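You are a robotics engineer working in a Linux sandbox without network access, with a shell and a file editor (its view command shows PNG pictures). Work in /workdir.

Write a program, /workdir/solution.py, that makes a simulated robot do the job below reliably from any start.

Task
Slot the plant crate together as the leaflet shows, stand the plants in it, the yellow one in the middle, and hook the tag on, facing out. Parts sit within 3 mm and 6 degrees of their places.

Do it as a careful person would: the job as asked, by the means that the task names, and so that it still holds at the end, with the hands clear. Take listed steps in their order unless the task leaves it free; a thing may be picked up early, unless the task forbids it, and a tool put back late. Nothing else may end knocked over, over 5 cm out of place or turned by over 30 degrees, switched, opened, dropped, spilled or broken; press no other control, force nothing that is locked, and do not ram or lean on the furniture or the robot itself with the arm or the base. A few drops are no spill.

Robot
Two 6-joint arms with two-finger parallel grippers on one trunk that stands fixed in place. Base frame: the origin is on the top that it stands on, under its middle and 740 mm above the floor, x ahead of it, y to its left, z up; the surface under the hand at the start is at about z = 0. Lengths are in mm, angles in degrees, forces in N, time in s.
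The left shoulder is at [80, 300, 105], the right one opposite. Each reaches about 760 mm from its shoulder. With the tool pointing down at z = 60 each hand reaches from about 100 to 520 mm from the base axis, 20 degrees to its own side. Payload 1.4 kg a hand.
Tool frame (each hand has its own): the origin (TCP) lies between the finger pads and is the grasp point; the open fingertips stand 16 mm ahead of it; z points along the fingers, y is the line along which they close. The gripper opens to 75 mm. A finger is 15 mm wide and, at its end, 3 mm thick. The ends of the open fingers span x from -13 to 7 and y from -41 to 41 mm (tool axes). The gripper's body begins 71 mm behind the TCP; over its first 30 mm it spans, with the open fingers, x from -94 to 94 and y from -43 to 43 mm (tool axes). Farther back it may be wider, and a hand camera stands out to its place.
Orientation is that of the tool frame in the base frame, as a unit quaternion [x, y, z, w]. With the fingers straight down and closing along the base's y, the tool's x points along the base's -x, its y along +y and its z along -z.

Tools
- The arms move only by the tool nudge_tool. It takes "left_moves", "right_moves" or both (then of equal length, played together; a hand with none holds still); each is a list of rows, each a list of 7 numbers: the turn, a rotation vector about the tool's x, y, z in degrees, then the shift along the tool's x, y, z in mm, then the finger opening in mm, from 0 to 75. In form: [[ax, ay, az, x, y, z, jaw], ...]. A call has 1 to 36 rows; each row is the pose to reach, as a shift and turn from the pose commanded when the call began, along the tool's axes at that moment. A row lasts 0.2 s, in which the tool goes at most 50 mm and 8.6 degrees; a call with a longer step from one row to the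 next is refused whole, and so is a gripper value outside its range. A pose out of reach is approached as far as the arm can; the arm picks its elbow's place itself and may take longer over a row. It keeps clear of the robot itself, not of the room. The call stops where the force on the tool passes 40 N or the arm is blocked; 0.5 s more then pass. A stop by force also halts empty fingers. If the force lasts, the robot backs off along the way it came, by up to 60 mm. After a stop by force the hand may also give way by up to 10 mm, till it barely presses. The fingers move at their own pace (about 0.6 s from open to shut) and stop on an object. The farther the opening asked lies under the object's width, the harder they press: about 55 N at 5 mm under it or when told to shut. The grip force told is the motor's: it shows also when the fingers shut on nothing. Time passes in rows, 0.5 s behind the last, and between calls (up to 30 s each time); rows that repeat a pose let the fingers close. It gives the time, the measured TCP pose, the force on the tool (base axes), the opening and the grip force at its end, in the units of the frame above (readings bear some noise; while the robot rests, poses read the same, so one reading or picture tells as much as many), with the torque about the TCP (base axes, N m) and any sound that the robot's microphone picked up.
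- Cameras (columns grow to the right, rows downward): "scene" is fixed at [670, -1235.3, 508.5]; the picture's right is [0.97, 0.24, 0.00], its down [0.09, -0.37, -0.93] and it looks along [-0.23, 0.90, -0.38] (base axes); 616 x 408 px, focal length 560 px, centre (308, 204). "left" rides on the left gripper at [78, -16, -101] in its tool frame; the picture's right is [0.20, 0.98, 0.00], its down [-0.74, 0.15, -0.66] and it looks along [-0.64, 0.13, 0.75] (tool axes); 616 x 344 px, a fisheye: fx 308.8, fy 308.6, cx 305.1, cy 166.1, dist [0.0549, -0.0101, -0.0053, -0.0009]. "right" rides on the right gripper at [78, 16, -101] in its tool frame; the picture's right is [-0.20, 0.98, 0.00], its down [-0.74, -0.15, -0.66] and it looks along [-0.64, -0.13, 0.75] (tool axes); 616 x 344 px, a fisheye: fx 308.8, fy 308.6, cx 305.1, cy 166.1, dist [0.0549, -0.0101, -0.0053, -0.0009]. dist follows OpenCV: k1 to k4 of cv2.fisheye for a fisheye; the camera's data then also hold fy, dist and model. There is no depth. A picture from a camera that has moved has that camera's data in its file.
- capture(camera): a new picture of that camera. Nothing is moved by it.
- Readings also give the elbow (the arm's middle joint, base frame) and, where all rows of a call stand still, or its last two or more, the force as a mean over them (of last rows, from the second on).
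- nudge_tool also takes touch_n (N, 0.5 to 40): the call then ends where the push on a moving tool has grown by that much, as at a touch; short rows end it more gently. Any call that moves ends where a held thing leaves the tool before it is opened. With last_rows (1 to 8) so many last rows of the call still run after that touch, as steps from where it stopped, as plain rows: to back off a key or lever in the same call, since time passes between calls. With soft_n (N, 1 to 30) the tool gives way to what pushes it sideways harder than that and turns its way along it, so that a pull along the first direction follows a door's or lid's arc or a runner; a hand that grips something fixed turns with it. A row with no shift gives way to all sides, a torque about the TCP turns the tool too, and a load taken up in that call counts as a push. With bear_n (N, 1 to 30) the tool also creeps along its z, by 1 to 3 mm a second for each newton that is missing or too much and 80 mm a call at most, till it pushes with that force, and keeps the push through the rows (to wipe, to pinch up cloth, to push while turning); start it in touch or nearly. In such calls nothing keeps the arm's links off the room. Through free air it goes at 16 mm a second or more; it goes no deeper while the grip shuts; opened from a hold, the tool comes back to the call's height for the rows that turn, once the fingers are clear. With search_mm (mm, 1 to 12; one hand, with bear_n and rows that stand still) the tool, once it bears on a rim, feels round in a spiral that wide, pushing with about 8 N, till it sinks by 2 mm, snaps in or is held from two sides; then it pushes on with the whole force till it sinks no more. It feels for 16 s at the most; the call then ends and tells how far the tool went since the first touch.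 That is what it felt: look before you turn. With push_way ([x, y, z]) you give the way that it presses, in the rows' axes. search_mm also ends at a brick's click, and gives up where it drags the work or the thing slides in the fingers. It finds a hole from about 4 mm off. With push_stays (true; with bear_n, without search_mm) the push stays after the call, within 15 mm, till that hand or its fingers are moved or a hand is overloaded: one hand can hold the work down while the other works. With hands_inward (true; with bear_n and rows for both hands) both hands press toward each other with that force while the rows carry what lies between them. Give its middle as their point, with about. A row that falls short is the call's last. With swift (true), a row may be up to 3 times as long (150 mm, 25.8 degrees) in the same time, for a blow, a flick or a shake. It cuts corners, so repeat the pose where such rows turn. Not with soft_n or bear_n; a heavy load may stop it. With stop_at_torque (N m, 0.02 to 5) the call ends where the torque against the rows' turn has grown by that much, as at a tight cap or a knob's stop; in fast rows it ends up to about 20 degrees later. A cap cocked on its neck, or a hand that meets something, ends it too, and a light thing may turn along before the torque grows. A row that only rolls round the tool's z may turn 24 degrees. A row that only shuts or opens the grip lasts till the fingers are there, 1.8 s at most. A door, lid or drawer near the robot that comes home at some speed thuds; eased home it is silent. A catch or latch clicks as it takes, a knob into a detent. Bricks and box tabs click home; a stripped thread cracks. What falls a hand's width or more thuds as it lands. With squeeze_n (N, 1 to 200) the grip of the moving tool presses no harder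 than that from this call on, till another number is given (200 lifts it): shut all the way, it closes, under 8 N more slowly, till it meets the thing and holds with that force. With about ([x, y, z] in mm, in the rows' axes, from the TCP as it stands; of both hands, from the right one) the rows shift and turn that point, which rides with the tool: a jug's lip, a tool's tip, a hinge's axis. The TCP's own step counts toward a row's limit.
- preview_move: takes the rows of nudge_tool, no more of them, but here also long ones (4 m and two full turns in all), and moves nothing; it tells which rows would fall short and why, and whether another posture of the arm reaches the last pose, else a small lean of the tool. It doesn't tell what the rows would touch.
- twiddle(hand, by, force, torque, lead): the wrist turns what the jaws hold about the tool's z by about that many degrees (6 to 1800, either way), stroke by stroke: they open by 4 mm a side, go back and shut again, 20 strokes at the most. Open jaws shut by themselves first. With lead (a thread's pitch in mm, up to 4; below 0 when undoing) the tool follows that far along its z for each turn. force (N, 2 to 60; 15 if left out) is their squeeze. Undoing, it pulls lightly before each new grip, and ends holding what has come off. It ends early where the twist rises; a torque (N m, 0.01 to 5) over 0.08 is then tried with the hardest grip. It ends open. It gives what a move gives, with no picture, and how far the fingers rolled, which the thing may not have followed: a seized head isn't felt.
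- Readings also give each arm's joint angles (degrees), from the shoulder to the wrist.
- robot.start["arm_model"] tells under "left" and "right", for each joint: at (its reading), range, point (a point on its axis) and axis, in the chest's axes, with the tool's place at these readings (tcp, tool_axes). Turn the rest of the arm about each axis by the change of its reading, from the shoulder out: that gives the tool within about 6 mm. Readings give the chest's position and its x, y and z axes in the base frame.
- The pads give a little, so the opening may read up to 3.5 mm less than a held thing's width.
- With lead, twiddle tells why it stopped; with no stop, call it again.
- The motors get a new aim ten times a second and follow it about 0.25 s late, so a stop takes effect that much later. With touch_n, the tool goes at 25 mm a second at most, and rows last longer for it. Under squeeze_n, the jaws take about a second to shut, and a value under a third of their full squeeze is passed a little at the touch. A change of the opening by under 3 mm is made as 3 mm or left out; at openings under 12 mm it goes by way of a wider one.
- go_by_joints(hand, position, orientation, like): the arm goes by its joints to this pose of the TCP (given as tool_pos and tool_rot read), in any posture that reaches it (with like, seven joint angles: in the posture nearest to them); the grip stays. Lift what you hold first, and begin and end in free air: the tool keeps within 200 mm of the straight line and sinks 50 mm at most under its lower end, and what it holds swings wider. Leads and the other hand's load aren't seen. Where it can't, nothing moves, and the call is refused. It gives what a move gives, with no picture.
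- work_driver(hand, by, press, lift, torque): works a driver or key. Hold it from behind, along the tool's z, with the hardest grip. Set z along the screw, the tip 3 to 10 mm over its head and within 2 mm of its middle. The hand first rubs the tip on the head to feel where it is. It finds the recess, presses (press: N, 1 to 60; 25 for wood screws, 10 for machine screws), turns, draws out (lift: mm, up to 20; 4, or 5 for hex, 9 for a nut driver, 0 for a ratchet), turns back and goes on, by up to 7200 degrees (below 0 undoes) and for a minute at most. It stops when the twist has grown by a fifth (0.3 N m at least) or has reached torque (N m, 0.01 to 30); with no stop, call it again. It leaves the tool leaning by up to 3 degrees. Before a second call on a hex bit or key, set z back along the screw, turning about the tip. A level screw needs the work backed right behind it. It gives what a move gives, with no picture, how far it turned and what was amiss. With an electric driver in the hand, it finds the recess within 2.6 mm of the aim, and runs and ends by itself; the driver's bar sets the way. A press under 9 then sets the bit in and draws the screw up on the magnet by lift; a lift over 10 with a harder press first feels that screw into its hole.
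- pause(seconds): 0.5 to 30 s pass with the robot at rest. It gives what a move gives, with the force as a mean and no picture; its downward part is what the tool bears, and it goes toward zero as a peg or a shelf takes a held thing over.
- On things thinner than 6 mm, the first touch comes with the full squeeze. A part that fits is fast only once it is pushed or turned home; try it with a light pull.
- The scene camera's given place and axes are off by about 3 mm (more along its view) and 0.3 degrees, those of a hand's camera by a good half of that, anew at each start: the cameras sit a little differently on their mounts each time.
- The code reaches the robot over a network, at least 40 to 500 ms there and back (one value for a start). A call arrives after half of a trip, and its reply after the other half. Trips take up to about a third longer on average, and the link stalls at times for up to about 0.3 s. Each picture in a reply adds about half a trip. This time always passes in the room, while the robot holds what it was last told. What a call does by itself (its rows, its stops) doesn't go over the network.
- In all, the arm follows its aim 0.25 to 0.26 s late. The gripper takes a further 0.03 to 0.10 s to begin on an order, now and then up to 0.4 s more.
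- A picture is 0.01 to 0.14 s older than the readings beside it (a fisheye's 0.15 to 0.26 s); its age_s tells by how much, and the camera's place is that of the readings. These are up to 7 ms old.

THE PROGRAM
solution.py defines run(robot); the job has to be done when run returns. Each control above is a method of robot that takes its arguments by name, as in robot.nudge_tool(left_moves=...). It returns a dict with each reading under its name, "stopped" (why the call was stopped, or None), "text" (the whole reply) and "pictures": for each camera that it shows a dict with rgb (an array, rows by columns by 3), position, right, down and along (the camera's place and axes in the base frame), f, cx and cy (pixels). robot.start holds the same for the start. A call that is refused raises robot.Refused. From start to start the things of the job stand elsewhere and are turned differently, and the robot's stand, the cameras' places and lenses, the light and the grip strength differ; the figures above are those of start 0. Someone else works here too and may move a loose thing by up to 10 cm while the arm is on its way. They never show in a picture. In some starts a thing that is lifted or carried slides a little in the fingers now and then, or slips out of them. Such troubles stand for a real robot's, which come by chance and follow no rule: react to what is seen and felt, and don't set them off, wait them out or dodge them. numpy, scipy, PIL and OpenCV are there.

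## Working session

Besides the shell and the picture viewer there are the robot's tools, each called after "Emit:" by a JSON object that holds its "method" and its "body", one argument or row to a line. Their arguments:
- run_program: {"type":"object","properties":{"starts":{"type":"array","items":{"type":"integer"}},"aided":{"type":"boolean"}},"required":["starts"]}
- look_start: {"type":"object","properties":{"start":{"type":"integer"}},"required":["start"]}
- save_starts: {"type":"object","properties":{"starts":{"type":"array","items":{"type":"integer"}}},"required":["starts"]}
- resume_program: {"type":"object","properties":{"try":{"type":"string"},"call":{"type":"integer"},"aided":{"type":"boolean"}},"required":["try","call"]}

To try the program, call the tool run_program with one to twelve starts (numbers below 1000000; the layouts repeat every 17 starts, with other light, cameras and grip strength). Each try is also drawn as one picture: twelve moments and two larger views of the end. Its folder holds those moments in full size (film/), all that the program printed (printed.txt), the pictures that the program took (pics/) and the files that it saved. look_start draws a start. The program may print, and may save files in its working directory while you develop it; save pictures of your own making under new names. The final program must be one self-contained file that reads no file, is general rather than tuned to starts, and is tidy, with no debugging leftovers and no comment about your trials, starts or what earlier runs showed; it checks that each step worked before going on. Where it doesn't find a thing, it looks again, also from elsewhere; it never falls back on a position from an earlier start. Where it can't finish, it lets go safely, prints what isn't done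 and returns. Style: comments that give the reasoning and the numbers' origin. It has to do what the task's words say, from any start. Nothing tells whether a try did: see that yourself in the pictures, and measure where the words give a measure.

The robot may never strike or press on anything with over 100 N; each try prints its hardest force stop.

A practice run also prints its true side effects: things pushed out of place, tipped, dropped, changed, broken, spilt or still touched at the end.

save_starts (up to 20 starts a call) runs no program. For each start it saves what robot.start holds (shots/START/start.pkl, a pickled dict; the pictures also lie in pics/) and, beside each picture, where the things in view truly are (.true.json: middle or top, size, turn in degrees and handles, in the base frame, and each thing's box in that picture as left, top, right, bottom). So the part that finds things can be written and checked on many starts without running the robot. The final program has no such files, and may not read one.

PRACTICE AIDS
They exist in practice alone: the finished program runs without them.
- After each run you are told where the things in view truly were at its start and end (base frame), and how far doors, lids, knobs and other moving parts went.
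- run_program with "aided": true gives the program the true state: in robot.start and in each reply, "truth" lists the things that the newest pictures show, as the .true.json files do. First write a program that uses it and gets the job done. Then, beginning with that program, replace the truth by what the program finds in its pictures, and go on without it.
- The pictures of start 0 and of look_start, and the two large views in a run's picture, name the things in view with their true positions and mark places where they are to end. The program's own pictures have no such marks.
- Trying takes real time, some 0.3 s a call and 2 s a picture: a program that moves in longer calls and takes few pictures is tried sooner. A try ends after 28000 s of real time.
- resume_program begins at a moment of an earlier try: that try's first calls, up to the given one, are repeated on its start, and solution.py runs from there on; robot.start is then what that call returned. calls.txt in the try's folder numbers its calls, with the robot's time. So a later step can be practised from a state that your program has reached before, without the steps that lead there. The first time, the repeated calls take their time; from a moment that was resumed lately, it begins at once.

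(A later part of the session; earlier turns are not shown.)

```bash
cd /workdir && cat src/b_vision.py
```

```text
# ---------------------------------------------------------------- pictures

# The hand camera on the tool, from the robot's description; the filter finds the rest.
CAMERA = pose(Rotation.from_matrix([[-.203, -.7405, -.643], [.979, -.1535, -.133],
                                    [0, -.655, .754]]).as_matrix(), (77.6, 16, -101.1))
# Corners of a finger in the tool frame; y counts outward from its pad.
FINGER = np.array([(4, 0, 16.5), (-4, 0, 16.5), (4, 2, 16.5), (3, 9, -7.5), (-17, 0, -3),
                   (3, 25, -46), (-45, 1, -35), (4, 25, -68), (4, 0, -68), (-60, 1, -55)], float)
SIGHT = unit(np.array([-.45, -.05, .89]))  # from the camera past the fingertips, in tool axes
DIRECTIONS = 8  # edge directions told apart in a search


class View:
    """One picture of the hand camera, with the gripper masked out."""

    def __init__(self, picture, opening):
        axes = np.array([picture['right'], picture['down'], picture['along']], float).T
        self.read_pose = pose(Rotation.from_matrix(axes).as_matrix(), picture['position'])
        self.focal = np.array([picture['f'], picture['fy']])
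        self.centre = np.array([picture['cx'], picture['cy']])
        self.lens = np.r_[np.asarray(picture['dist'])[::-1], 1]
        self.rgb = np.ascontiguousarray(picture['rgb'])
        self.image = cv2.GaussianBlur(self.rgb.astype(np.float32), (0, 0), .6)
        self.size = np.array(self.rgb.shape[1::-1])
        self.maps = {}
        free = np.ones(self.rgb.shape[:2], np.uint8)
        fingers = [(FINGER + (0, opening / 2, 0)) * (1, side, 1) for side in (-1, 1)]
        solids = [f[part] for f in fingers for part in (np.r_[0:5], np.r_[0, 3:10])]
        solids.append([(x, y, z) for x in (8, -60) for y in (-55, 55) for z in (-64, -90)])
        for corners in solids:
            outline = self.project(apply(inv(CAMERA), corners)).astype(np.int32)
            cv2.fillConvexPoly(free, cv2.convexHull(outline), 0)
        self.free = cv2.erode(free, np.ones((11, 11), np.uint8))

    def bend(self, angle):
        return angle * np.polyval(self.lens, angle * angle)

    def project(self, points):
        r = np.hypot(points[..., 0], points[..., 1]) + 1e-9
        angle = np.minimum(np.arctan2(r, points[..., 2]), 1.5)
        return self.centre + self.focal * points[..., :2] * (self.bend(angle) / r)[..., None]

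    def rays(self, pixels):
        d = (pixels - self.centre) / self.focal
        table = np.linspace(0, 1.4, 300)
        angle = np.interp(norm(d, axis=-1, keepdims=True), self.bend(table), table)
        return np.concatenate([unit(d) * np.sin(angle), np.cos(angle)], -1)

    def cells(self, pixels, before_fingers=False):
        """Row, column and whether the room shows there."""
        inside = ((pixels > 3) & (pixels < self.size - 4)).all(-1)
        column, row = np.moveaxis(np.clip(np.rint(pixels).astype(int), 0, self.size - 1), -1, 0)
        return row, column, inside & ((self.free[row, column] > 0) | before_fingers)

    def edge_maps(self, blur):
        """How much each pixel looks like an edge in each direction, 0 to 1, spread by blur pixels."""
        if blur not in self.maps:
            image = np.sqrt(self.image + 8) * 2  # evens out the grain between dark and bright
            gx, gy = cv2.Sobel(image, cv2.CV_32F, 1, 0), cv2.Sobel(image, cv2.CV_32F, 0, 1)
            angles = np.arange(DIRECTIONS) * np.pi / DIRECTIONS
            across = np.array([contrast(gy * np.cos(a) - gx * np.sin(a)) for a in angles], np.float32)
            maps = np.clip((across - 2 * np.roll(across, DIRECTIONS // 2, 0)) / 6, 0, 1) * self.free
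            square = np.ones((2 * blur + 1,) * 2, np.uint8)
            self.maps[blur] = np.array([cv2.GaussianBlur(cv2.dilate(m, square), (0, 0), .6 * blur)
                                        for m in maps])
        return self.maps[blur]

    def direction(self, points, tangents):
        d = self.project(points + tangents) - self.project(points)
        return np.rint(np.arctan2(d[..., 1], d[..., 0]) / np.pi * DIRECTIONS).astype(int) % DIRECTIONS


def contrast(step):
    """Size of a step in red, green and blue; a change of hue counts double."""
    return np.sqrt(step.mean(-1) ** 2 + 4 * step.var(-1))


def facing(shape, T):
    """The pose T in the camera frame, a round shape turned so that its outline is the one seen."""
    if not shape.is_round:
        return T
    x, y, _ = inv(T)[:3, 3]
    return T @ flat(yaw=np.degrees(np.arctan2(-y, -x)))


def hidden(points, bodies):
    """Whether the sight line to each point (camera frame) passes through a box of the bodies."""
    result = np.zeros(len(points), bool)
    for shape, T in bodies:
        back = inv(T)
        ray = points @ back[:3, :3].T
        ray[np.abs(ray) < 1e-9] = 1e-9
        boxes = np.array(shape.boxes, float) + [[.05], [-.05]] - back[:3, 3]
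        a, b = boxes[:, 0] / ray[:, None], boxes[:, 1] / ray[:, None]
        enter, leave = np.minimum(a, b).max(2), np.maximum(a, b).min(2)
        result |= ((enter < leave) & (enter < 1) & (leave > 0)).any(1)
    return result


class Samples:
    """The edge samples of the bodies (shape, pose in the camera frame) that the picture can show."""

    def __init__(self, view, bodies, others):
        count = len(bodies)
        bodies = [(shape, facing(shape, T)) for shape, T in bodies + others]
        points = np.vstack([apply(T, s.points) for s, T in bodies])
        tangents = np.vstack([s.tangents @ T[:3, :3].T for s, T in bodies])
        bevels = np.vstack([s.bevels @ T[:3, :3].T for s, T in bodies])
        owner = np.concatenate([np.full(len(s.line), i) for i, (s, _) in enumerate(bodies)])
        line = np.concatenate([s.line for s, _ in bodies]) + 1000 * owner
        weight = np.concatenate([s.weight for s, _ in bodies])
        pixels = view.project(points)
        along = view.project(points + .5 * tangents) - pixels
        end_on = norm(along, axis=1) * norm(points, axis=1) < .1 * view.focal[0]
        before_fingers = apply(CAMERA, points)[:, 0] > 6.5
        k = np.flatnonzero(view.cells(pixels, before_fingers)[2] & (points[:, 2] > 5) & ~end_on)
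        k = k[~hidden(points[k], bodies)]
        # A rounded edge shows inside the sharp one as an outline, and hardly at all as a crease.
        across = unit(np.cross(points, tangents))
        out, radius = (across * bevels).sum(1), norm(bevels, axis=1) / np.sqrt(2)
        points = points - (np.sign(out) * np.maximum(np.abs(out) - radius, 0))[:, None] * across
        pixels, weight = view.project(points), np.where(np.abs(out) < radius, .15, weight)
        # Two edges that run side by side under 2.5 pixels apart blur into one: leave both out.
        a, b = k[cKDTree(pixels[k]).query_pairs(6, output_type='ndarray')].T
        along, apart = unit(along), pixels[a] - pixels[b]
        gap = np.abs(apart[:, 0] * along[a, 1] - apart[:, 1] * along[a, 0])
        clash = (line[a] != line[b]) & (np.abs((along[a] * along[b]).sum(1)) > .9) & (gap > .4) & (gap < 2.5)
        k = np.setdiff1d(k[owner[k] < count], np.r_[a[clash], b[clash]])
        self.points, self.tangents, self.pixels, self.along = points[k], tangents[k], pixels[k], along[k]
        self.owner, self.line, self.weight = owner[k], line[k], weight[k]


def find_edges(view, samples, reach):
    """For each sample: its normal, how far along it the picture has an edge, and how strong."""
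    pixels, along, line = samples.pixels, samples.along, samples.line
    normal = along[:, ::-1] * (-1, 1)
    s = np.arange(-reach - 1, reach + 1.01, .5)
    grid = (pixels[:, None, None] + s[:, None, None] * normal[:, None, None]
            + np.array([-1, 0, 1])[:, None] * along[:, None, None])
    grid = grid.reshape(len(pixels), -1, 2).astype(np.float32)
    profile = cv2.remap(view.image, grid, None, cv2.INTER_CUBIC, borderMode=cv2.BORDER_REPLICATE)
    profile = profile.reshape(len(pixels), len(s), 3, 3).mean(2)
    step, s = profile[:, 2:] - profile[:, :-2], s[1:-1]
    total, count = step.copy(), np.ones((len(pixels), 1, 1))
    for j in 1, 2:  # neighbours on the same edge vote together, against the wood's grain
        same = ((line[j:] == line[:-j]) & (norm(pixels[j:] - pixels[:-j], axis=1) < 9))[:, None, None]
        total[j:] += step[:-j] * same
        total[:-j] += step[j:] * same
        count[j:] += same
        count[:-j] += same
    size = contrast(total / count) * 8 / np.sqrt(np.abs(profile.mean((1, 2))) + 8)[:, None]
    peak = (size[:, 1:-1] >= size[:, :-2]) & (size[:, 1:-1] > size[:, 2:])
    score = np.where(peak, np.sqrt(size[:, 1:-1]) * np.exp(-.5 * (s[1:-1] / (.6 * reach)) ** 2), 0)
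    i, j = np.arange(len(pixels)), score.argmax(1) + 1
    before, top, after = size[i, j - 1], size[i, j], size[i, j + 1]
    offset = s[j] + .25 * (before - after) / np.minimum(before - 2 * top + after, -1e-6)
    return normal, np.clip(offset, -reach - 1, reach + 1), np.where(score.max(1) > 0, top, 0)


@dataclass
class Match:
    T: np.ndarray            # pose in the camera frame
    covariance: np.ndarray   # of a twist in its own axes
    places: np.ndarray       # of the pieces on it
    samples: Samples
    found: np.ndarray        # which samples lie on an edge of the picture

    @property
    def seen(self):
        return self.samples.weight.sum()

    @property
    def share(self):
        return (self.samples.weight * self.found).sum() / (self.seen + 5)


def posed(pieces, T):
    return [(p.shape, T @ p.at) for p in pieces]


def fit(view, pieces, expected, spread, others, T):
    """Pull the outline, starting at T, onto the picture's edges, against a prior pose of that covariance.

    The first piece is rigid; each of the others may stray on it by the slack of its seat.
    """
    likely = np.array([p.likely() for p in pieces])
    places, loose = likely.copy(), np.arange(1, len(pieces))
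    prior = block_diag(inv(spread), *(np.diag(np.power(p.kind.slack, -2.)) for p in pieces[1:]))
    for reach in 7, 4, 3, 2, 2:
        samples = Samples(view, [(p.shape, T @ at) for p, at in zip(pieces, places)], others)
        if len(samples.line) < 12:
            return Match(T, spread, places, samples, np.zeros(len(samples.line), bool))
        normal, offset, strength = find_edges(view, samples, reach)
        target = samples.pixels + normal * offset[:, None]
        trust = samples.weight * np.clip((strength - 1) / 5, 0, 1)
        local = apply(inv(T @ places)[samples.owner], samples.points[:, None])
        for _ in range(3):
            frames = (T @ places)[samples.owner]
            points = apply(frames, local)[:, 0]
            pixels = view.project(points)
            miss = ((target - pixels) * normal).sum(1)
            slope = 10 * ((view.project(points + .1 * np.eye(3)[:, None]) - pixels) * normal).sum(2).T
            whole, own = slope @ T[:3, :3], (slope[:, None] @ frames[:, :3, :3])[:, 0]
            own = np.c_[own, np.radians(np.cross(local[:, 0], own))]
            J = np.hstack([whole, np.radians(np.cross(apply(inv(T), points), whole))]
                          + [own * (samples.owner == i)[:, None] for i in loose])
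            weighted = J.T * trust / (1 + (4 * miss / reach) ** 2) ** 2
            covariance = inv(weighted @ J + prior)
            strain = untwist(np.vstack([[inv(expected) @ T], (inv(likely) @ places)[1:]])).ravel()
            step = twist((covariance @ (weighted @ miss - prior @ strain)).reshape(-1, 6))
            T, places[1:] = T @ step[0], places[1:] @ step[1:]
    return Match(T, covariance[:6, :6], places, samples, (np.abs(miss) < 1) & (strength > 2.5))


def likely_poses(view, samples, expected, spread, rng, count=3):
    """The best few of many poses drawn from the prior, scored on the blurred edge maps."""
    k = rng.choice(len(samples.line), 150, p=samples.weight / samples.weight.sum())
    direction = view.direction(samples.points[k], samples.tangents[k])
    poses = expected @ twist(1.6 * rng.normal(size=(4000, 6)) @ np.linalg.cholesky(spread).T)
    pixels = view.project(apply(poses @ inv(expected), samples.points[k]))
    row, column, shows = view.cells(pixels)
    score = np.where(shows, view.edge_maps(2)[direction, row, column], .25).mean(1)
    best = []
    for _ in range(count):
        i = score.argmax()
        best.append(poses[i])
        score[np.abs(pixels[:, :15] - pixels[i, :15]).mean((1, 2)) < 2.5] = -1
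    return best


def track(view, pieces, expected, spread, others, rng):
    """Fit from the expected pose and, unless that is plainly right, from other likely ones."""
    match = fit(view, pieces, expected, spread, others, expected)
    if match.share < .8:
        samples = Samples(view, posed(pieces, expected), others)
        for start in likely_poses(view, samples, expected, spread, rng) if len(samples.line) >= 12 else ():
            other = fit(view, pieces, expected, spread, others, start)
            if other.share > match.share + .02:
                match = other
    return match
```

```bash
cd /workdir && cat src/c_arm.py
```

```text
# ---------------------------------------------------------------- the arm

JOINTS = [0, 1, 3, 4, 5, 6]  # the third of the seven readings belongs to no joint


class Arm:
    """Kinematics of the right arm; every method also takes stacks of joint angles or poses."""

    def __init__(self, start):
        model = start['arm_model']['right']
        chest = pose(np.array(start['chest axes'], float).T, start['chest position'])
        self.at, self.range = np.array(model['at'])[JOINTS], np.array(model['range'])[JOINTS]
        self.points = apply(chest, np.array(model['point'])[JOINTS])
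        self.axes = unit(np.array(model['axis'])[JOINTS] @ chest[:3, :3].T)
        self.cross = np.array([np.cross(np.eye(3), axis) for axis in self.axes])
        self.tool = chest @ pose(Rotation.from_matrix(np.array(model['tool_axes']).T).as_matrix(), model['tcp'])
        self.base = self.points[0] * (1, 1, 0)

    def links(self, q):
        a = np.radians(q - self.at)[..., None, None]
        R = np.eye(3) + np.sin(a) * self.cross + (1 - np.cos(a)) * (self.cross @ self.cross)
        M = pose(R, self.points - (R @ self.points[..., None])[..., 0])
        for i in range(1, 6):
            M[..., i, :, :] = M[..., i - 1, :, :] @ M[..., i, :, :]
        return M

    def forward(self, q):
        return self.links(q)[..., 5, :, :] @ self.tool

    def inverse(self, T, q=None):
        """Joint angles, elbow up, by damped least squares; NaN where the arm is too short."""
        if q is None:
            wrist = (T @ (-45, 0, -165, 1))[..., :3] - self.base  # where the last two axes meet
            bearing = np.degrees(np.arctan2(wrist[..., 1], wrist[..., 0]))
            roll = (bearing - np.degrees(np.arctan2(-T[..., 0, 1], T[..., 1, 1])) + 180) % 360 - 180
            q = np.stack(np.broadcast_arrays(bearing, 10, 95, 55, 90, roll), -1)
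        q = np.broadcast_to(q, T.shape[:-2] + (6,))
        for _ in range(30):
            M = self.links(q)
            tool = M[..., 5, :, :] @ self.tool
            error = np.concatenate([(T - tool)[..., :3, 3], 200 * np.radians(turn_of(T @ inv(tool)))], -1)
            if np.abs(error).max() < .01:
                break
            axes = (M[..., :3, :3] @ self.axes[..., None])[..., 0]
            points = (M[..., :3, :3] @ self.points[..., None])[..., 0] + M[..., :3, 3]
            J = np.concatenate([np.cross(axes, tool[..., None, :3, 3] - points), 200 * axes], -1)
            step = np.degrees(np.linalg.solve(J @ np.swapaxes(J, -1, -2) + 10 * np.eye(6), J @ error[..., None]))[..., 0]
            q = q + step / np.maximum(1, np.abs(step).max(-1, keepdims=True) / 25)
        return np.where(np.abs(error).max(-1, keepdims=True) < .1, q, np.nan)

    def room(self, q):
        """Degrees left to the nearest joint limit; the elbow counts as ending 15 short of straight."""
        low = self.range[:, 0] + (0, 0, 13, 0, 0, 0)
        return np.nan_to_num(np.minimum(q - low, self.range[:, 1] - q).min(-1), nan=-90)

    def bearing(self, point):
        x, y = (point - self.base)[:2]
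        return np.degrees(np.arctan2(y, x))

    def around(self, bearing, radius, z):
        return self.base + turn([0, 0, bearing]) @ (radius, 0, z)


class Belief:
    """Kalman filter over everything that the readings get wrong or do not tell."""
    OFFSET = slice(0, 6)   # true minus read joint angles; drifts slowly with the posture
    SLOP = slice(6, 12)    # backlash and reading noise; new after every move
    MOUNT = slice(12, 18)  # the camera on its bracket
    GRIP = slice(18, 24)   # the held part in the fingers, in tool axes
    THINGS = 24            # then x, y and yaw of each thing

    def __init__(self, arm, q, things):
        self.arm, self.q, self.grasp = arm, q, np.eye(4)
        self.x = np.zeros(self.THINGS + 3 * things)
        self.P = np.eye(len(self.x))
        # The first joint's offset only turns the whole map, so it can stay near zero.
        self.reset(self.OFFSET, 0, (.2, 1.5, 1.5, 2.5, 3, 3))
        self.reset(self.MOUNT, 0, (1.3, 1.3, 1.8, .15, .15, .15))
        self.moved(q)

    def reset(self, slot, value, spread):
        self.x[slot], self.P[slot, :], self.P[:, slot] = value, 0, 0
        self.loosen(slot, spread)

    def loosen(self, slot, spread):
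        self.P[slot, slot] += np.diag(np.square(spread))

    def moved(self, q):
        way = np.abs(q - self.q)
        self.loosen(self.OFFSET, np.sqrt(np.r_[.0005 * way[0], np.full(5, .001 * way[1:].sum())]))
        self.reset(self.SLOP, 0, (.15, .1, .1, .15, .15, .15))
        self.q = q

    @property
    def offset(self):
        return self.x[self.OFFSET]

    def tool(self, x=None):
        x = self.x if x is None else x
        return self.arm.forward(self.q + x[..., self.OFFSET] + x[..., self.SLOP])

    def camera(self, x=None):
        x = self.x if x is None else x
        return self.tool(x) @ CAMERA @ twist(x[..., self.MOUNT])

    def in_hand(self, x=None):
        x = self.x if x is None else x
        return twist(x[..., self.GRIP]) @ self.grasp

    def place(self, thing, x=None):
        s = (self.x if x is None else x)[..., thing.slot]
        return pose(turn(s[..., 2:] * UP), s * (1, 1, 0) + thing.z * UP)

    def expect(self, where):
        """Pose in the camera frame of what lies at where(x), its slope in x, and its covariance."""
        states = self.x + .01 * np.vstack([np.zeros(len(self.x)), np.eye(len(self.x))])
        T = inv(self.camera(states)) @ where(states)
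        slope = untwist(inv(T[0]) @ T[1:]).T / .01
        return T[0], slope, slope @ self.P @ slope.T + np.diag(np.square([.05] * 3 + [.03] * 3))

    def update(self, expected, slope, spread, match):
        gain = self.P @ slope.T @ inv(spread)
        self.x = self.x + gain @ untwist(inv(expected) @ match.T)
        self.P = self.P - gain @ (spread - match.covariance) @ gain.T
        self.P = (self.P + self.P.T) / 2


class Hand:
    """Moves the right hand.  Poses given to it are true ones; the command is kept in read terms."""
    # Enough to take up the friction and backlash of the joints that a descent leaves still.
    # Sideways, the swings of the first and the fifth joint nearly cancel at the fingers.
    DITHER = np.array([-.9, 0, 0, 0, -1.5, -1.5])

    def __init__(self, robot, things):
        self.robot, self.arm = robot, Arm(robot.start)
        self.belief = Belief(self.arm, self.arm.at, things)
        self.note(robot.start)
        self.command, self.jaw = self.belief.q, self.width
        self.lag = np.zeros(6)  # command minus joint angles at the end of an eased approach

    def note(self, reply):
        read = pose(Rotation.from_quat(reply['right_tool_rot']).as_matrix(), reply['right_tool_pos'])
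        self.belief.moved(self.refined(read, np.array(reply['right_joint angles'])[JOINTS]))
        self.width = reply['right_width']

    def refined(self, read, q):
        """Poses are read more finely than joint angles."""
        better = self.arm.inverse(read, q)
        return q if np.isnan(better).any() else better

    def look(self):
        view = View(self.robot.capture(camera='right')['pictures']['right'], self.width)
        self.belief.q = self.refined(view.read_pose @ inv(CAMERA), self.belief.q)
        return view

    def joints(self, T):
        """Readings at which the tool truly is at T."""
        q = self.arm.inverse(T) - self.belief.offset
        if np.isnan(q).any():
            raise Retry('a pose is out of reach')
        return q

    def play(self, path, jaw=None, **options):
        """One row for each set of joint angles, and one more so that the arm is at rest for a picture."""
        if (self.arm.room(np.array(path)) < -1).any():
            raise Retry('a pose is out of reach')
        self.jaw = self.jaw if jaw is None else jaw
        path = list(path) + [path[-1]]
        for first in range(0, len(path), 36):
            part = np.array(path[first:first + 36])
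            steps = untwist(inv(self.arm.forward(self.command)) @ self.arm.forward(part))
            rows = np.c_[steps[:, 3:], steps[:, :3], np.full(len(part), self.jaw)]
            reply = self.robot.nudge_tool(right_moves=rows.tolist(), **options)
            self.note(reply)
            if reply['stopped'] or 'out of reach' in reply['text']:
                self.command = self.belief.q  # the command stays about where the tool got to
                raise Retry('the arm stopped: %s' % (reply['stopped'] or 'out of reach'))
            self.command = part[-1]

    def rows(self, knots, pace=35.):
        """Joint angles along straight runs from the command through the knots, pace mm a row at most."""
        path, last = [], self.command
        for knot in knots:
            fine = self.arm.forward(np.linspace(last, knot, 21))
            steps = untwist(inv(fine[:-1]) @ fine[1:])
            count = 20 * max(norm(steps[:, :3], axis=1).max() / pace, norm(steps[:, 3:], axis=1).max() / 7.5)
            path += list(np.linspace(last, knot, int(count) + 2)[1:])
            last = knot
        return path

    def slide(self, shift, pace=8., **options):
        """Straight on by a true shift, whatever the command is ahead of the tool."""
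        T = self.arm.forward(self.command + self.belief.offset)
        count = int(norm(shift) / pace) + 1
        self.play(self.joints(shifted(T, np.linspace(0, shift, count + 1)[1:])), **options)

    def ease(self, T, away, lead=()):
        """Come in straight from T + away, each joint from the same side every time.

        The joints stick and slip by over a millimetre in small moves, but such an approach
        ends at the same lag behind the command to about 0.3 mm, and the lag can be learnt.
        """
        far = norm(away)
        distances = np.r_[np.arange(far, 14, -7), np.arange(14, -1, -2)]
        line = self.joints(shifted(T, distances[:, None] * unit(away))) + self.lag
        swing = [line[0] + share * self.DITHER for share in (0, 1, 1, .66, .33)]
        self.play(self.rows([*lead, line[0]], 20) + swing + list(line))

    def learn(self, reached, gain=1.):
        """Take the lag from the true pose in which the last eased approach ended."""
        self.lag = self.lag + gain * (self.command - self.joints(reached) - self.lag)

    def set_jaw(self, opening, **options):
        self.play([self.command] * 2, opening, **options)

    def relax(self):
        """Take the spring out of the soft joints, so that nothing jumps when the fingers open."""
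        self.play(self.rows([self.belief.q], 8))


# ---------------------------------------------------------------- keeping clear

# Points on a finger (x, y outward from the pad, z, radius), then the body, camera and wrist.
FINGER_SKIN = np.array([(x, y, z, 1) for z, plan in {
    15: ((5, 1), (-6, 1)), 0: ((5, 1), (4, 6), (-15, 1)), -15: ((5, 1), (4, 12), (-27, 1)),
    -30: ((5, 1), (4, 18), (-20, 10), (-41, 1)), -46: ((4, 1), (4, 25), (-30, 14), (-64, 2)),
    -60: ((4, 25), (-45, 18), (-90, 4))}.items() for x, y in plan], float)
BODY_SKIN = np.array([(x, y, -86, 15) for x in (-10, -45, -80) for y in (-28, 28)]
                     + [(88, 18, -113, 24), (45, 10, -122, 12), (-45, 0, -125, 38), (-45, 0, -165, 42)], float)
# The trunk's foot, neck and leaning pole, as solids (x, y, z, half sizes, radius).
TRUNK = [(5, 0, 22, 0, 0, 23, 50), (5, 0, 75, 0, 0, 30, 30)] + [
    (-20 * i, 0, 100 + 55 * i, 0, 0, 28, 28) for i in range(1, 6)]
CRUISE = 92.  # the lowest point of hand and load travels this high: over the posts, which are 78
OWN_ROOM = 400.  # the hand starts within this radius of its base, so nothing tall stands there


def skin(opening, load=None):
    finger = FINGER_SKIN + (0, opening / 2, 0, 0)
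    return np.vstack([finger, finger * (1, -1, 1, 1), BODY_SKIN] + ([] if load is None else [load]))


def lowest(T, points):
    return (apply(T, points[:, :3])[..., 2] - points[:, 3]).min(-1)


class Space:
    """The solids on the table, inside a fence round the work: the leaflet stands just outside it."""

    def __init__(self, arm, bodies, without=()):
        self.arm = arm
        self.solids = [(np.eye(4), np.array(s, float)) for s in TRUNK]
        corners = [arm.around(a, OWN_ROOM, 0) for a in range(0, 360, 10)]
        for piece, T in bodies:
            corners += list(apply(T, piece.shape.skin()[:, :3]))
            if piece not in without:
                self.solids += [(inv(T), np.array(s)) for s in piece.shape.solids]
        self.fence = ConvexHull(np.array(corners)[:, :2]).equations

    def gaps(self, T, points, ground=0.):
        """Distance of the hand at the poses T from each solid, from the fence and from the ground."""
        P, radius = apply(T, points[:, :3]).astype(np.float32), points[:, 3].astype(np.float32)
        gaps = []
        for back, s in self.solids:
            d = np.abs(apply(back.astype(np.float32), P) - s[:3].astype(np.float32)) - s[3:6].astype(np.float32)
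            side = np.hypot(*np.maximum(d[..., :2], 0).T).T + np.minimum(d[..., :2].max(-1), 0) - s[6]
            gap = np.hypot(np.maximum(side, 0), np.maximum(d[..., 2], 0)) + np.minimum(np.maximum(side, d[..., 2]), 0)
            gaps.append((gap - radius).min(-1))
        # The leaflet leans back, so the fence may do so too.
        outside = (P[..., :2] @ self.fence[:, :2].T + self.fence[:, 2]).max(-1) - .25 * P[..., 2]
        gaps.append((25 - outside - radius).min(-1))
        gaps.append((P[..., 2] - radius).min(-1) - ground)
        return np.stack(gaps, -1)

    def cost(self, T, points, offset):
        """How cramped the poses T are, for the hand and for the joints; infinite where they fail."""
        room = self.arm.room(self.arm.inverse(T) - offset)
        cost = np.full(room.shape, np.inf)
        able = room > 2.5
        if able.any():
            gaps = self.gaps(T[able], points)
            cost[able] = (np.maximum(9 - room[able], 0) ** 2 / 5 + (np.maximum(12 - gaps, 0) ** 2).sum(-1) / 10
                          + np.where(gaps.min(-1) < 1, np.inf, 0))
        return cost

    def above(self, T, points, offset):
        """The nearest pose at cruising height; the wrist only gets there leaning outward or drawn in."""
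        if lowest(T, points) >= CRUISE and self.arm.room(self.arm.inverse(T) - offset) > 2.5:
            return T
        out = turn([0, 0, self.arm.bearing(T[:3, 3])])
        ways = np.array(list(itertools.product(range(0, 35, 5), (0, 20, 45, 80, 130, 200), (0, 22))))
        poses = pose(turn(-ways[:, :1] * out[:, 1]) @ T[:3, :3], T[:3, 3] - ways[:, 1:2] * out[:, 0])
        poses[:, 2, 3] += np.maximum(CRUISE - lowest(poses, points), 0) + ways[:, 2]
        cost = self.cost(poses, points, offset) + ways @ (.3, .08, .08)
        if np.isinf(cost.min()):
            raise Retry('no way up to cruising height')
        return poses[cost.argmin()]

    def route(self, start, end, points, offset, rng, ground=0.):
        """Knots of a way in joint space: straight if that is clear, else the best of random detours."""
        ends = self.arm.forward(np.array([start, end]) + offset)
        tight = self.gaps(ends, points, ground)
        share = np.linspace(0, 1, 9)[1:, None]

        def cost(vias):
            knots = np.concatenate([np.tile(start, (len(vias), 1, 1)), vias, np.tile(end, (len(vias), 1, 1))], 1)
            q = (knots[:, :-1, None] * (1 - share) + knots[:, 1:, None] * share).reshape(len(vias), -1, 6)
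            T = self.arm.forward(q + offset)
            # 18 mm of air are wanted, less only near an end that is tighter itself.
            distance = norm(T[..., None, :3, 3] - ends[:, :3, 3], axis=-1)[..., None]
            wanted = np.minimum(18, (tight - 2 + .1 * distance).min(-2))
            short = np.maximum(wanted - self.gaps(T, points, ground), 0).max(-1)
            strain = (short ** 2).mean(1) + 10 * (np.maximum(1.5 - self.arm.room(q), 0) ** 2).mean(1)
            return strain, strain + .01 * norm(np.diff(knots, axis=1), axis=2).sum(1)

        best = np.linspace(start, end, 4)[1:3]
        strain, least = cost(best[None])
        if strain[0] < .3:
            return [end]
        size = min(norm(end - start) / 40 + .3, 1.5) * np.array([5, 10, 10, 10, 8, 10])
        for scale in 1, 1, .7, .5, .3, .2:
            common = rng.normal(size=(24, 1, 6))
            vias = best + scale * size * (.8 * common + .6 * rng.normal(size=(24, 2, 6)))
            total = cost(vias)[1]
            if total.min() < least:
                best, least = vias[total.argmin()], total.min()
        return [*best, end]
```

```bash
cd /workdir && cat src/d_search.py
```

```text
# ---------------------------------------------------------------- finding things

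def level_camera(belief, shots):
    """Joint offsets from a sweep: both sight lines to a feature share a plane with the camera's way."""
    sift, matcher = cv2.SIFT_create(700), cv2.BFMatcher()
    features = [sift.detectAndCompute(cv2.cvtColor(v.rgb, cv2.COLOR_RGB2GRAY), v.free) for v, _ in shots]
    pairs = []
    for i, ((keys_a, a), (keys_b, b)) in enumerate(zip(features, features[1:])):
        if len(keys_a) > 10 and len(keys_b) > 10:
            good = [m for m, n in matcher.knnMatch(a, b, k=2) if m.distance < .7 * n.distance]
            if len(good) > 10:
                pairs.append((i, shots[i][0].rays(np.array([keys_a[m.queryIdx].pt for m in good])),
                              shots[i + 1][0].rays(np.array([keys_b[m.trainIdx].pt for m in good]))))
    q = np.array([q for _, q in shots])
    mean, spread = belief.offset.copy(), np.sqrt(np.diag(belief.P)[belief.OFFSET])

    def misses(offset):
        C = belief.arm.forward(q + offset) @ CAMERA
        result = [(offset - mean) / spread]
        for i, a, b in pairs:
            way, a, b = C[i + 1, :3, 3] - C[i, :3, 3], a @ C[i, :3, :3].T, b @ C[i + 1, :3, :3].T
            angle = np.degrees((unit(np.cross(way, a)) * b).sum(1))
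            # False matches are capped, and a pair counts as 3 readings good to 0.1 degrees,
            # because all its features share the noise of the joint readings.
            result.append(.4 * np.arctan(angle / .4) / .1 * np.sqrt(3 / len(a)))
        return np.concatenate(result)

    result = least_squares(misses, mean)
    belief.reset(belief.OFFSET, result.x, np.full(6, .15))
    belief.P[belief.OFFSET, belief.OFFSET] += inv(result.jac.T @ result.jac)


class Plan:
    """Pictures laid over each other on a grid, as seen from above at a chosen height."""
    STEP = 4.

    def __init__(self, shots, centre, reach):
        self.shots = shots
        ticks = np.arange(-reach, reach + 1, self.STEP)
        self.grid = np.stack(np.meshgrid(centre[0] + ticks, centre[1] + ticks, [0.], indexing='ij'), -1)[:, :, 0]

    def layer(self, z, read, unseen):
        """Mean over the pictures of read(view, camera rotation, points, row, column)."""
        total, count = .2 * unseen, .2
        for view, camera in self.shots:
            points = apply(inv(camera), self.grid + z * UP).astype(np.float32)
            row, column, shows = view.cells(view.project(points))
            weight = shows * np.minimum(1, (300 / norm(points, axis=-1)) ** 2)  # near pictures are sharper
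            total, count = total + weight * read(view, camera[:3, :3], points, row, column), count + weight
        return (total / count).astype(np.float32)

    def edges(self, z):
        angles = np.arange(DIRECTIONS) * np.pi / DIRECTIONS
        tangents = np.c_[np.cos(angles), np.sin(angles), 0 * angles]
        edges = self.layer(z, lambda view, R, points, row, column: view.edge_maps(1)[
            view.direction(points, (tangents @ R)[:, None, None].astype(np.float32)), row, column], .1)
        return edges - cv2.GaussianBlur(edges.mean(0), (0, 0), 4)  # else clutter fits any outline

    def colour(self, z, mask):
        return self.layer(z, lambda view, R, points, row, column: cv2.GaussianBlur(
            mask(*np.moveaxis(view.image, -1, 0)).astype(np.float32), (0, 0), 2)[row, column], .3)

    def peaks(self, score, count):
        """Grid cells of the highest scores, 20 mm apart at least."""
        score = score.copy()
        for _ in range(count):
            cell = np.unravel_index(score.argmax(), score.shape)
            yield cell
            score[norm(self.grid - self.grid[cell], axis=-1) < 20] = -np.inf

    def outlines(self, pieces):
        """Likely x, y, yaw of the pieces, by sliding their upper edges over the grid at every turn."""
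        rows = []
        for piece in pieces:
            shape = piece.shape
            points, tangents = apply(piece.at, shape.points), shape.tangents @ piece.at[:3, :3].T
            upper = (np.abs(tangents[:, 2]) < .1) & (shape.points[:, 2] > shape.points[:, 2].min() + 1)
            if not shape.is_round:
                rows.append(np.c_[points, np.arctan2(tangents[:, 1], tangents[:, 0]), shape.weight][upper])
        rows = np.vstack(rows)
        total = np.cumsum(np.sqrt(rows[:, 4]))
        x, y, z, angle, _ = rows[np.searchsorted(total, np.linspace(0, total[-1] * .999, 220))].T
        z = 2 * np.rint(z / 2)
        pad, size = int(np.hypot(x, y).max() / self.STEP) + 2, len(self.grid)
        layers = {h: np.pad(self.edges(h), ((0, 0), (pad, pad), (pad, pad)))
                  for h in np.unique(z)}
        best, best_yaw = np.zeros((size, size)), np.zeros((size, size))
        for yaw in range(-180, 180, 3):
            cells = np.rint(apply(flat(yaw=yaw), np.c_[x, y, z]) / self.STEP).astype(int) + pad
            directions = np.rint((angle + np.radians(yaw)) / np.pi * DIRECTIONS).astype(int) % DIRECTIONS
            score = np.zeros((size, size), np.float32)
            for (i, j, _), h, d in zip(cells, z, directions):
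                score += layers[h][d, i:i + size, j:j + size]
            best_yaw[score > best] = yaw
            best = np.maximum(best, score)
        return [(*self.grid[cell][:2], best_yaw[cell]) for cell in self.peaks(best, 5)]

    def plants(self, blossom):
        """Likely places of plants: blossom 80 mm over the table with terracotta under it."""
        score = self.colour(80, blossom) * (self.colour(20, terracotta) + .1) * (self.colour(45, terracotta) + .1)
        score = cv2.GaussianBlur(score, (0, 0), 2)
        return [(*self.grid[cell][:2], 0) for cell in self.peaks(score, 10) if score[cell] > .05]


# Ratios of the channels, so that they hold in any light; pale wood has blue above half its green.
def pink(r, g, b):
    return (r > 2 * g) & (b > g) & (r > 1.3 * b) & (r > 30)


def yellow(r, g, b):
    return (b < .38 * g) & (g > .58 * r) & (r > g) & (r > 50)


def terracotta(r, g, b):
    return (g > .3 * r) & (g < .62 * r) & (b < .9 * g) & (r > 30)
```

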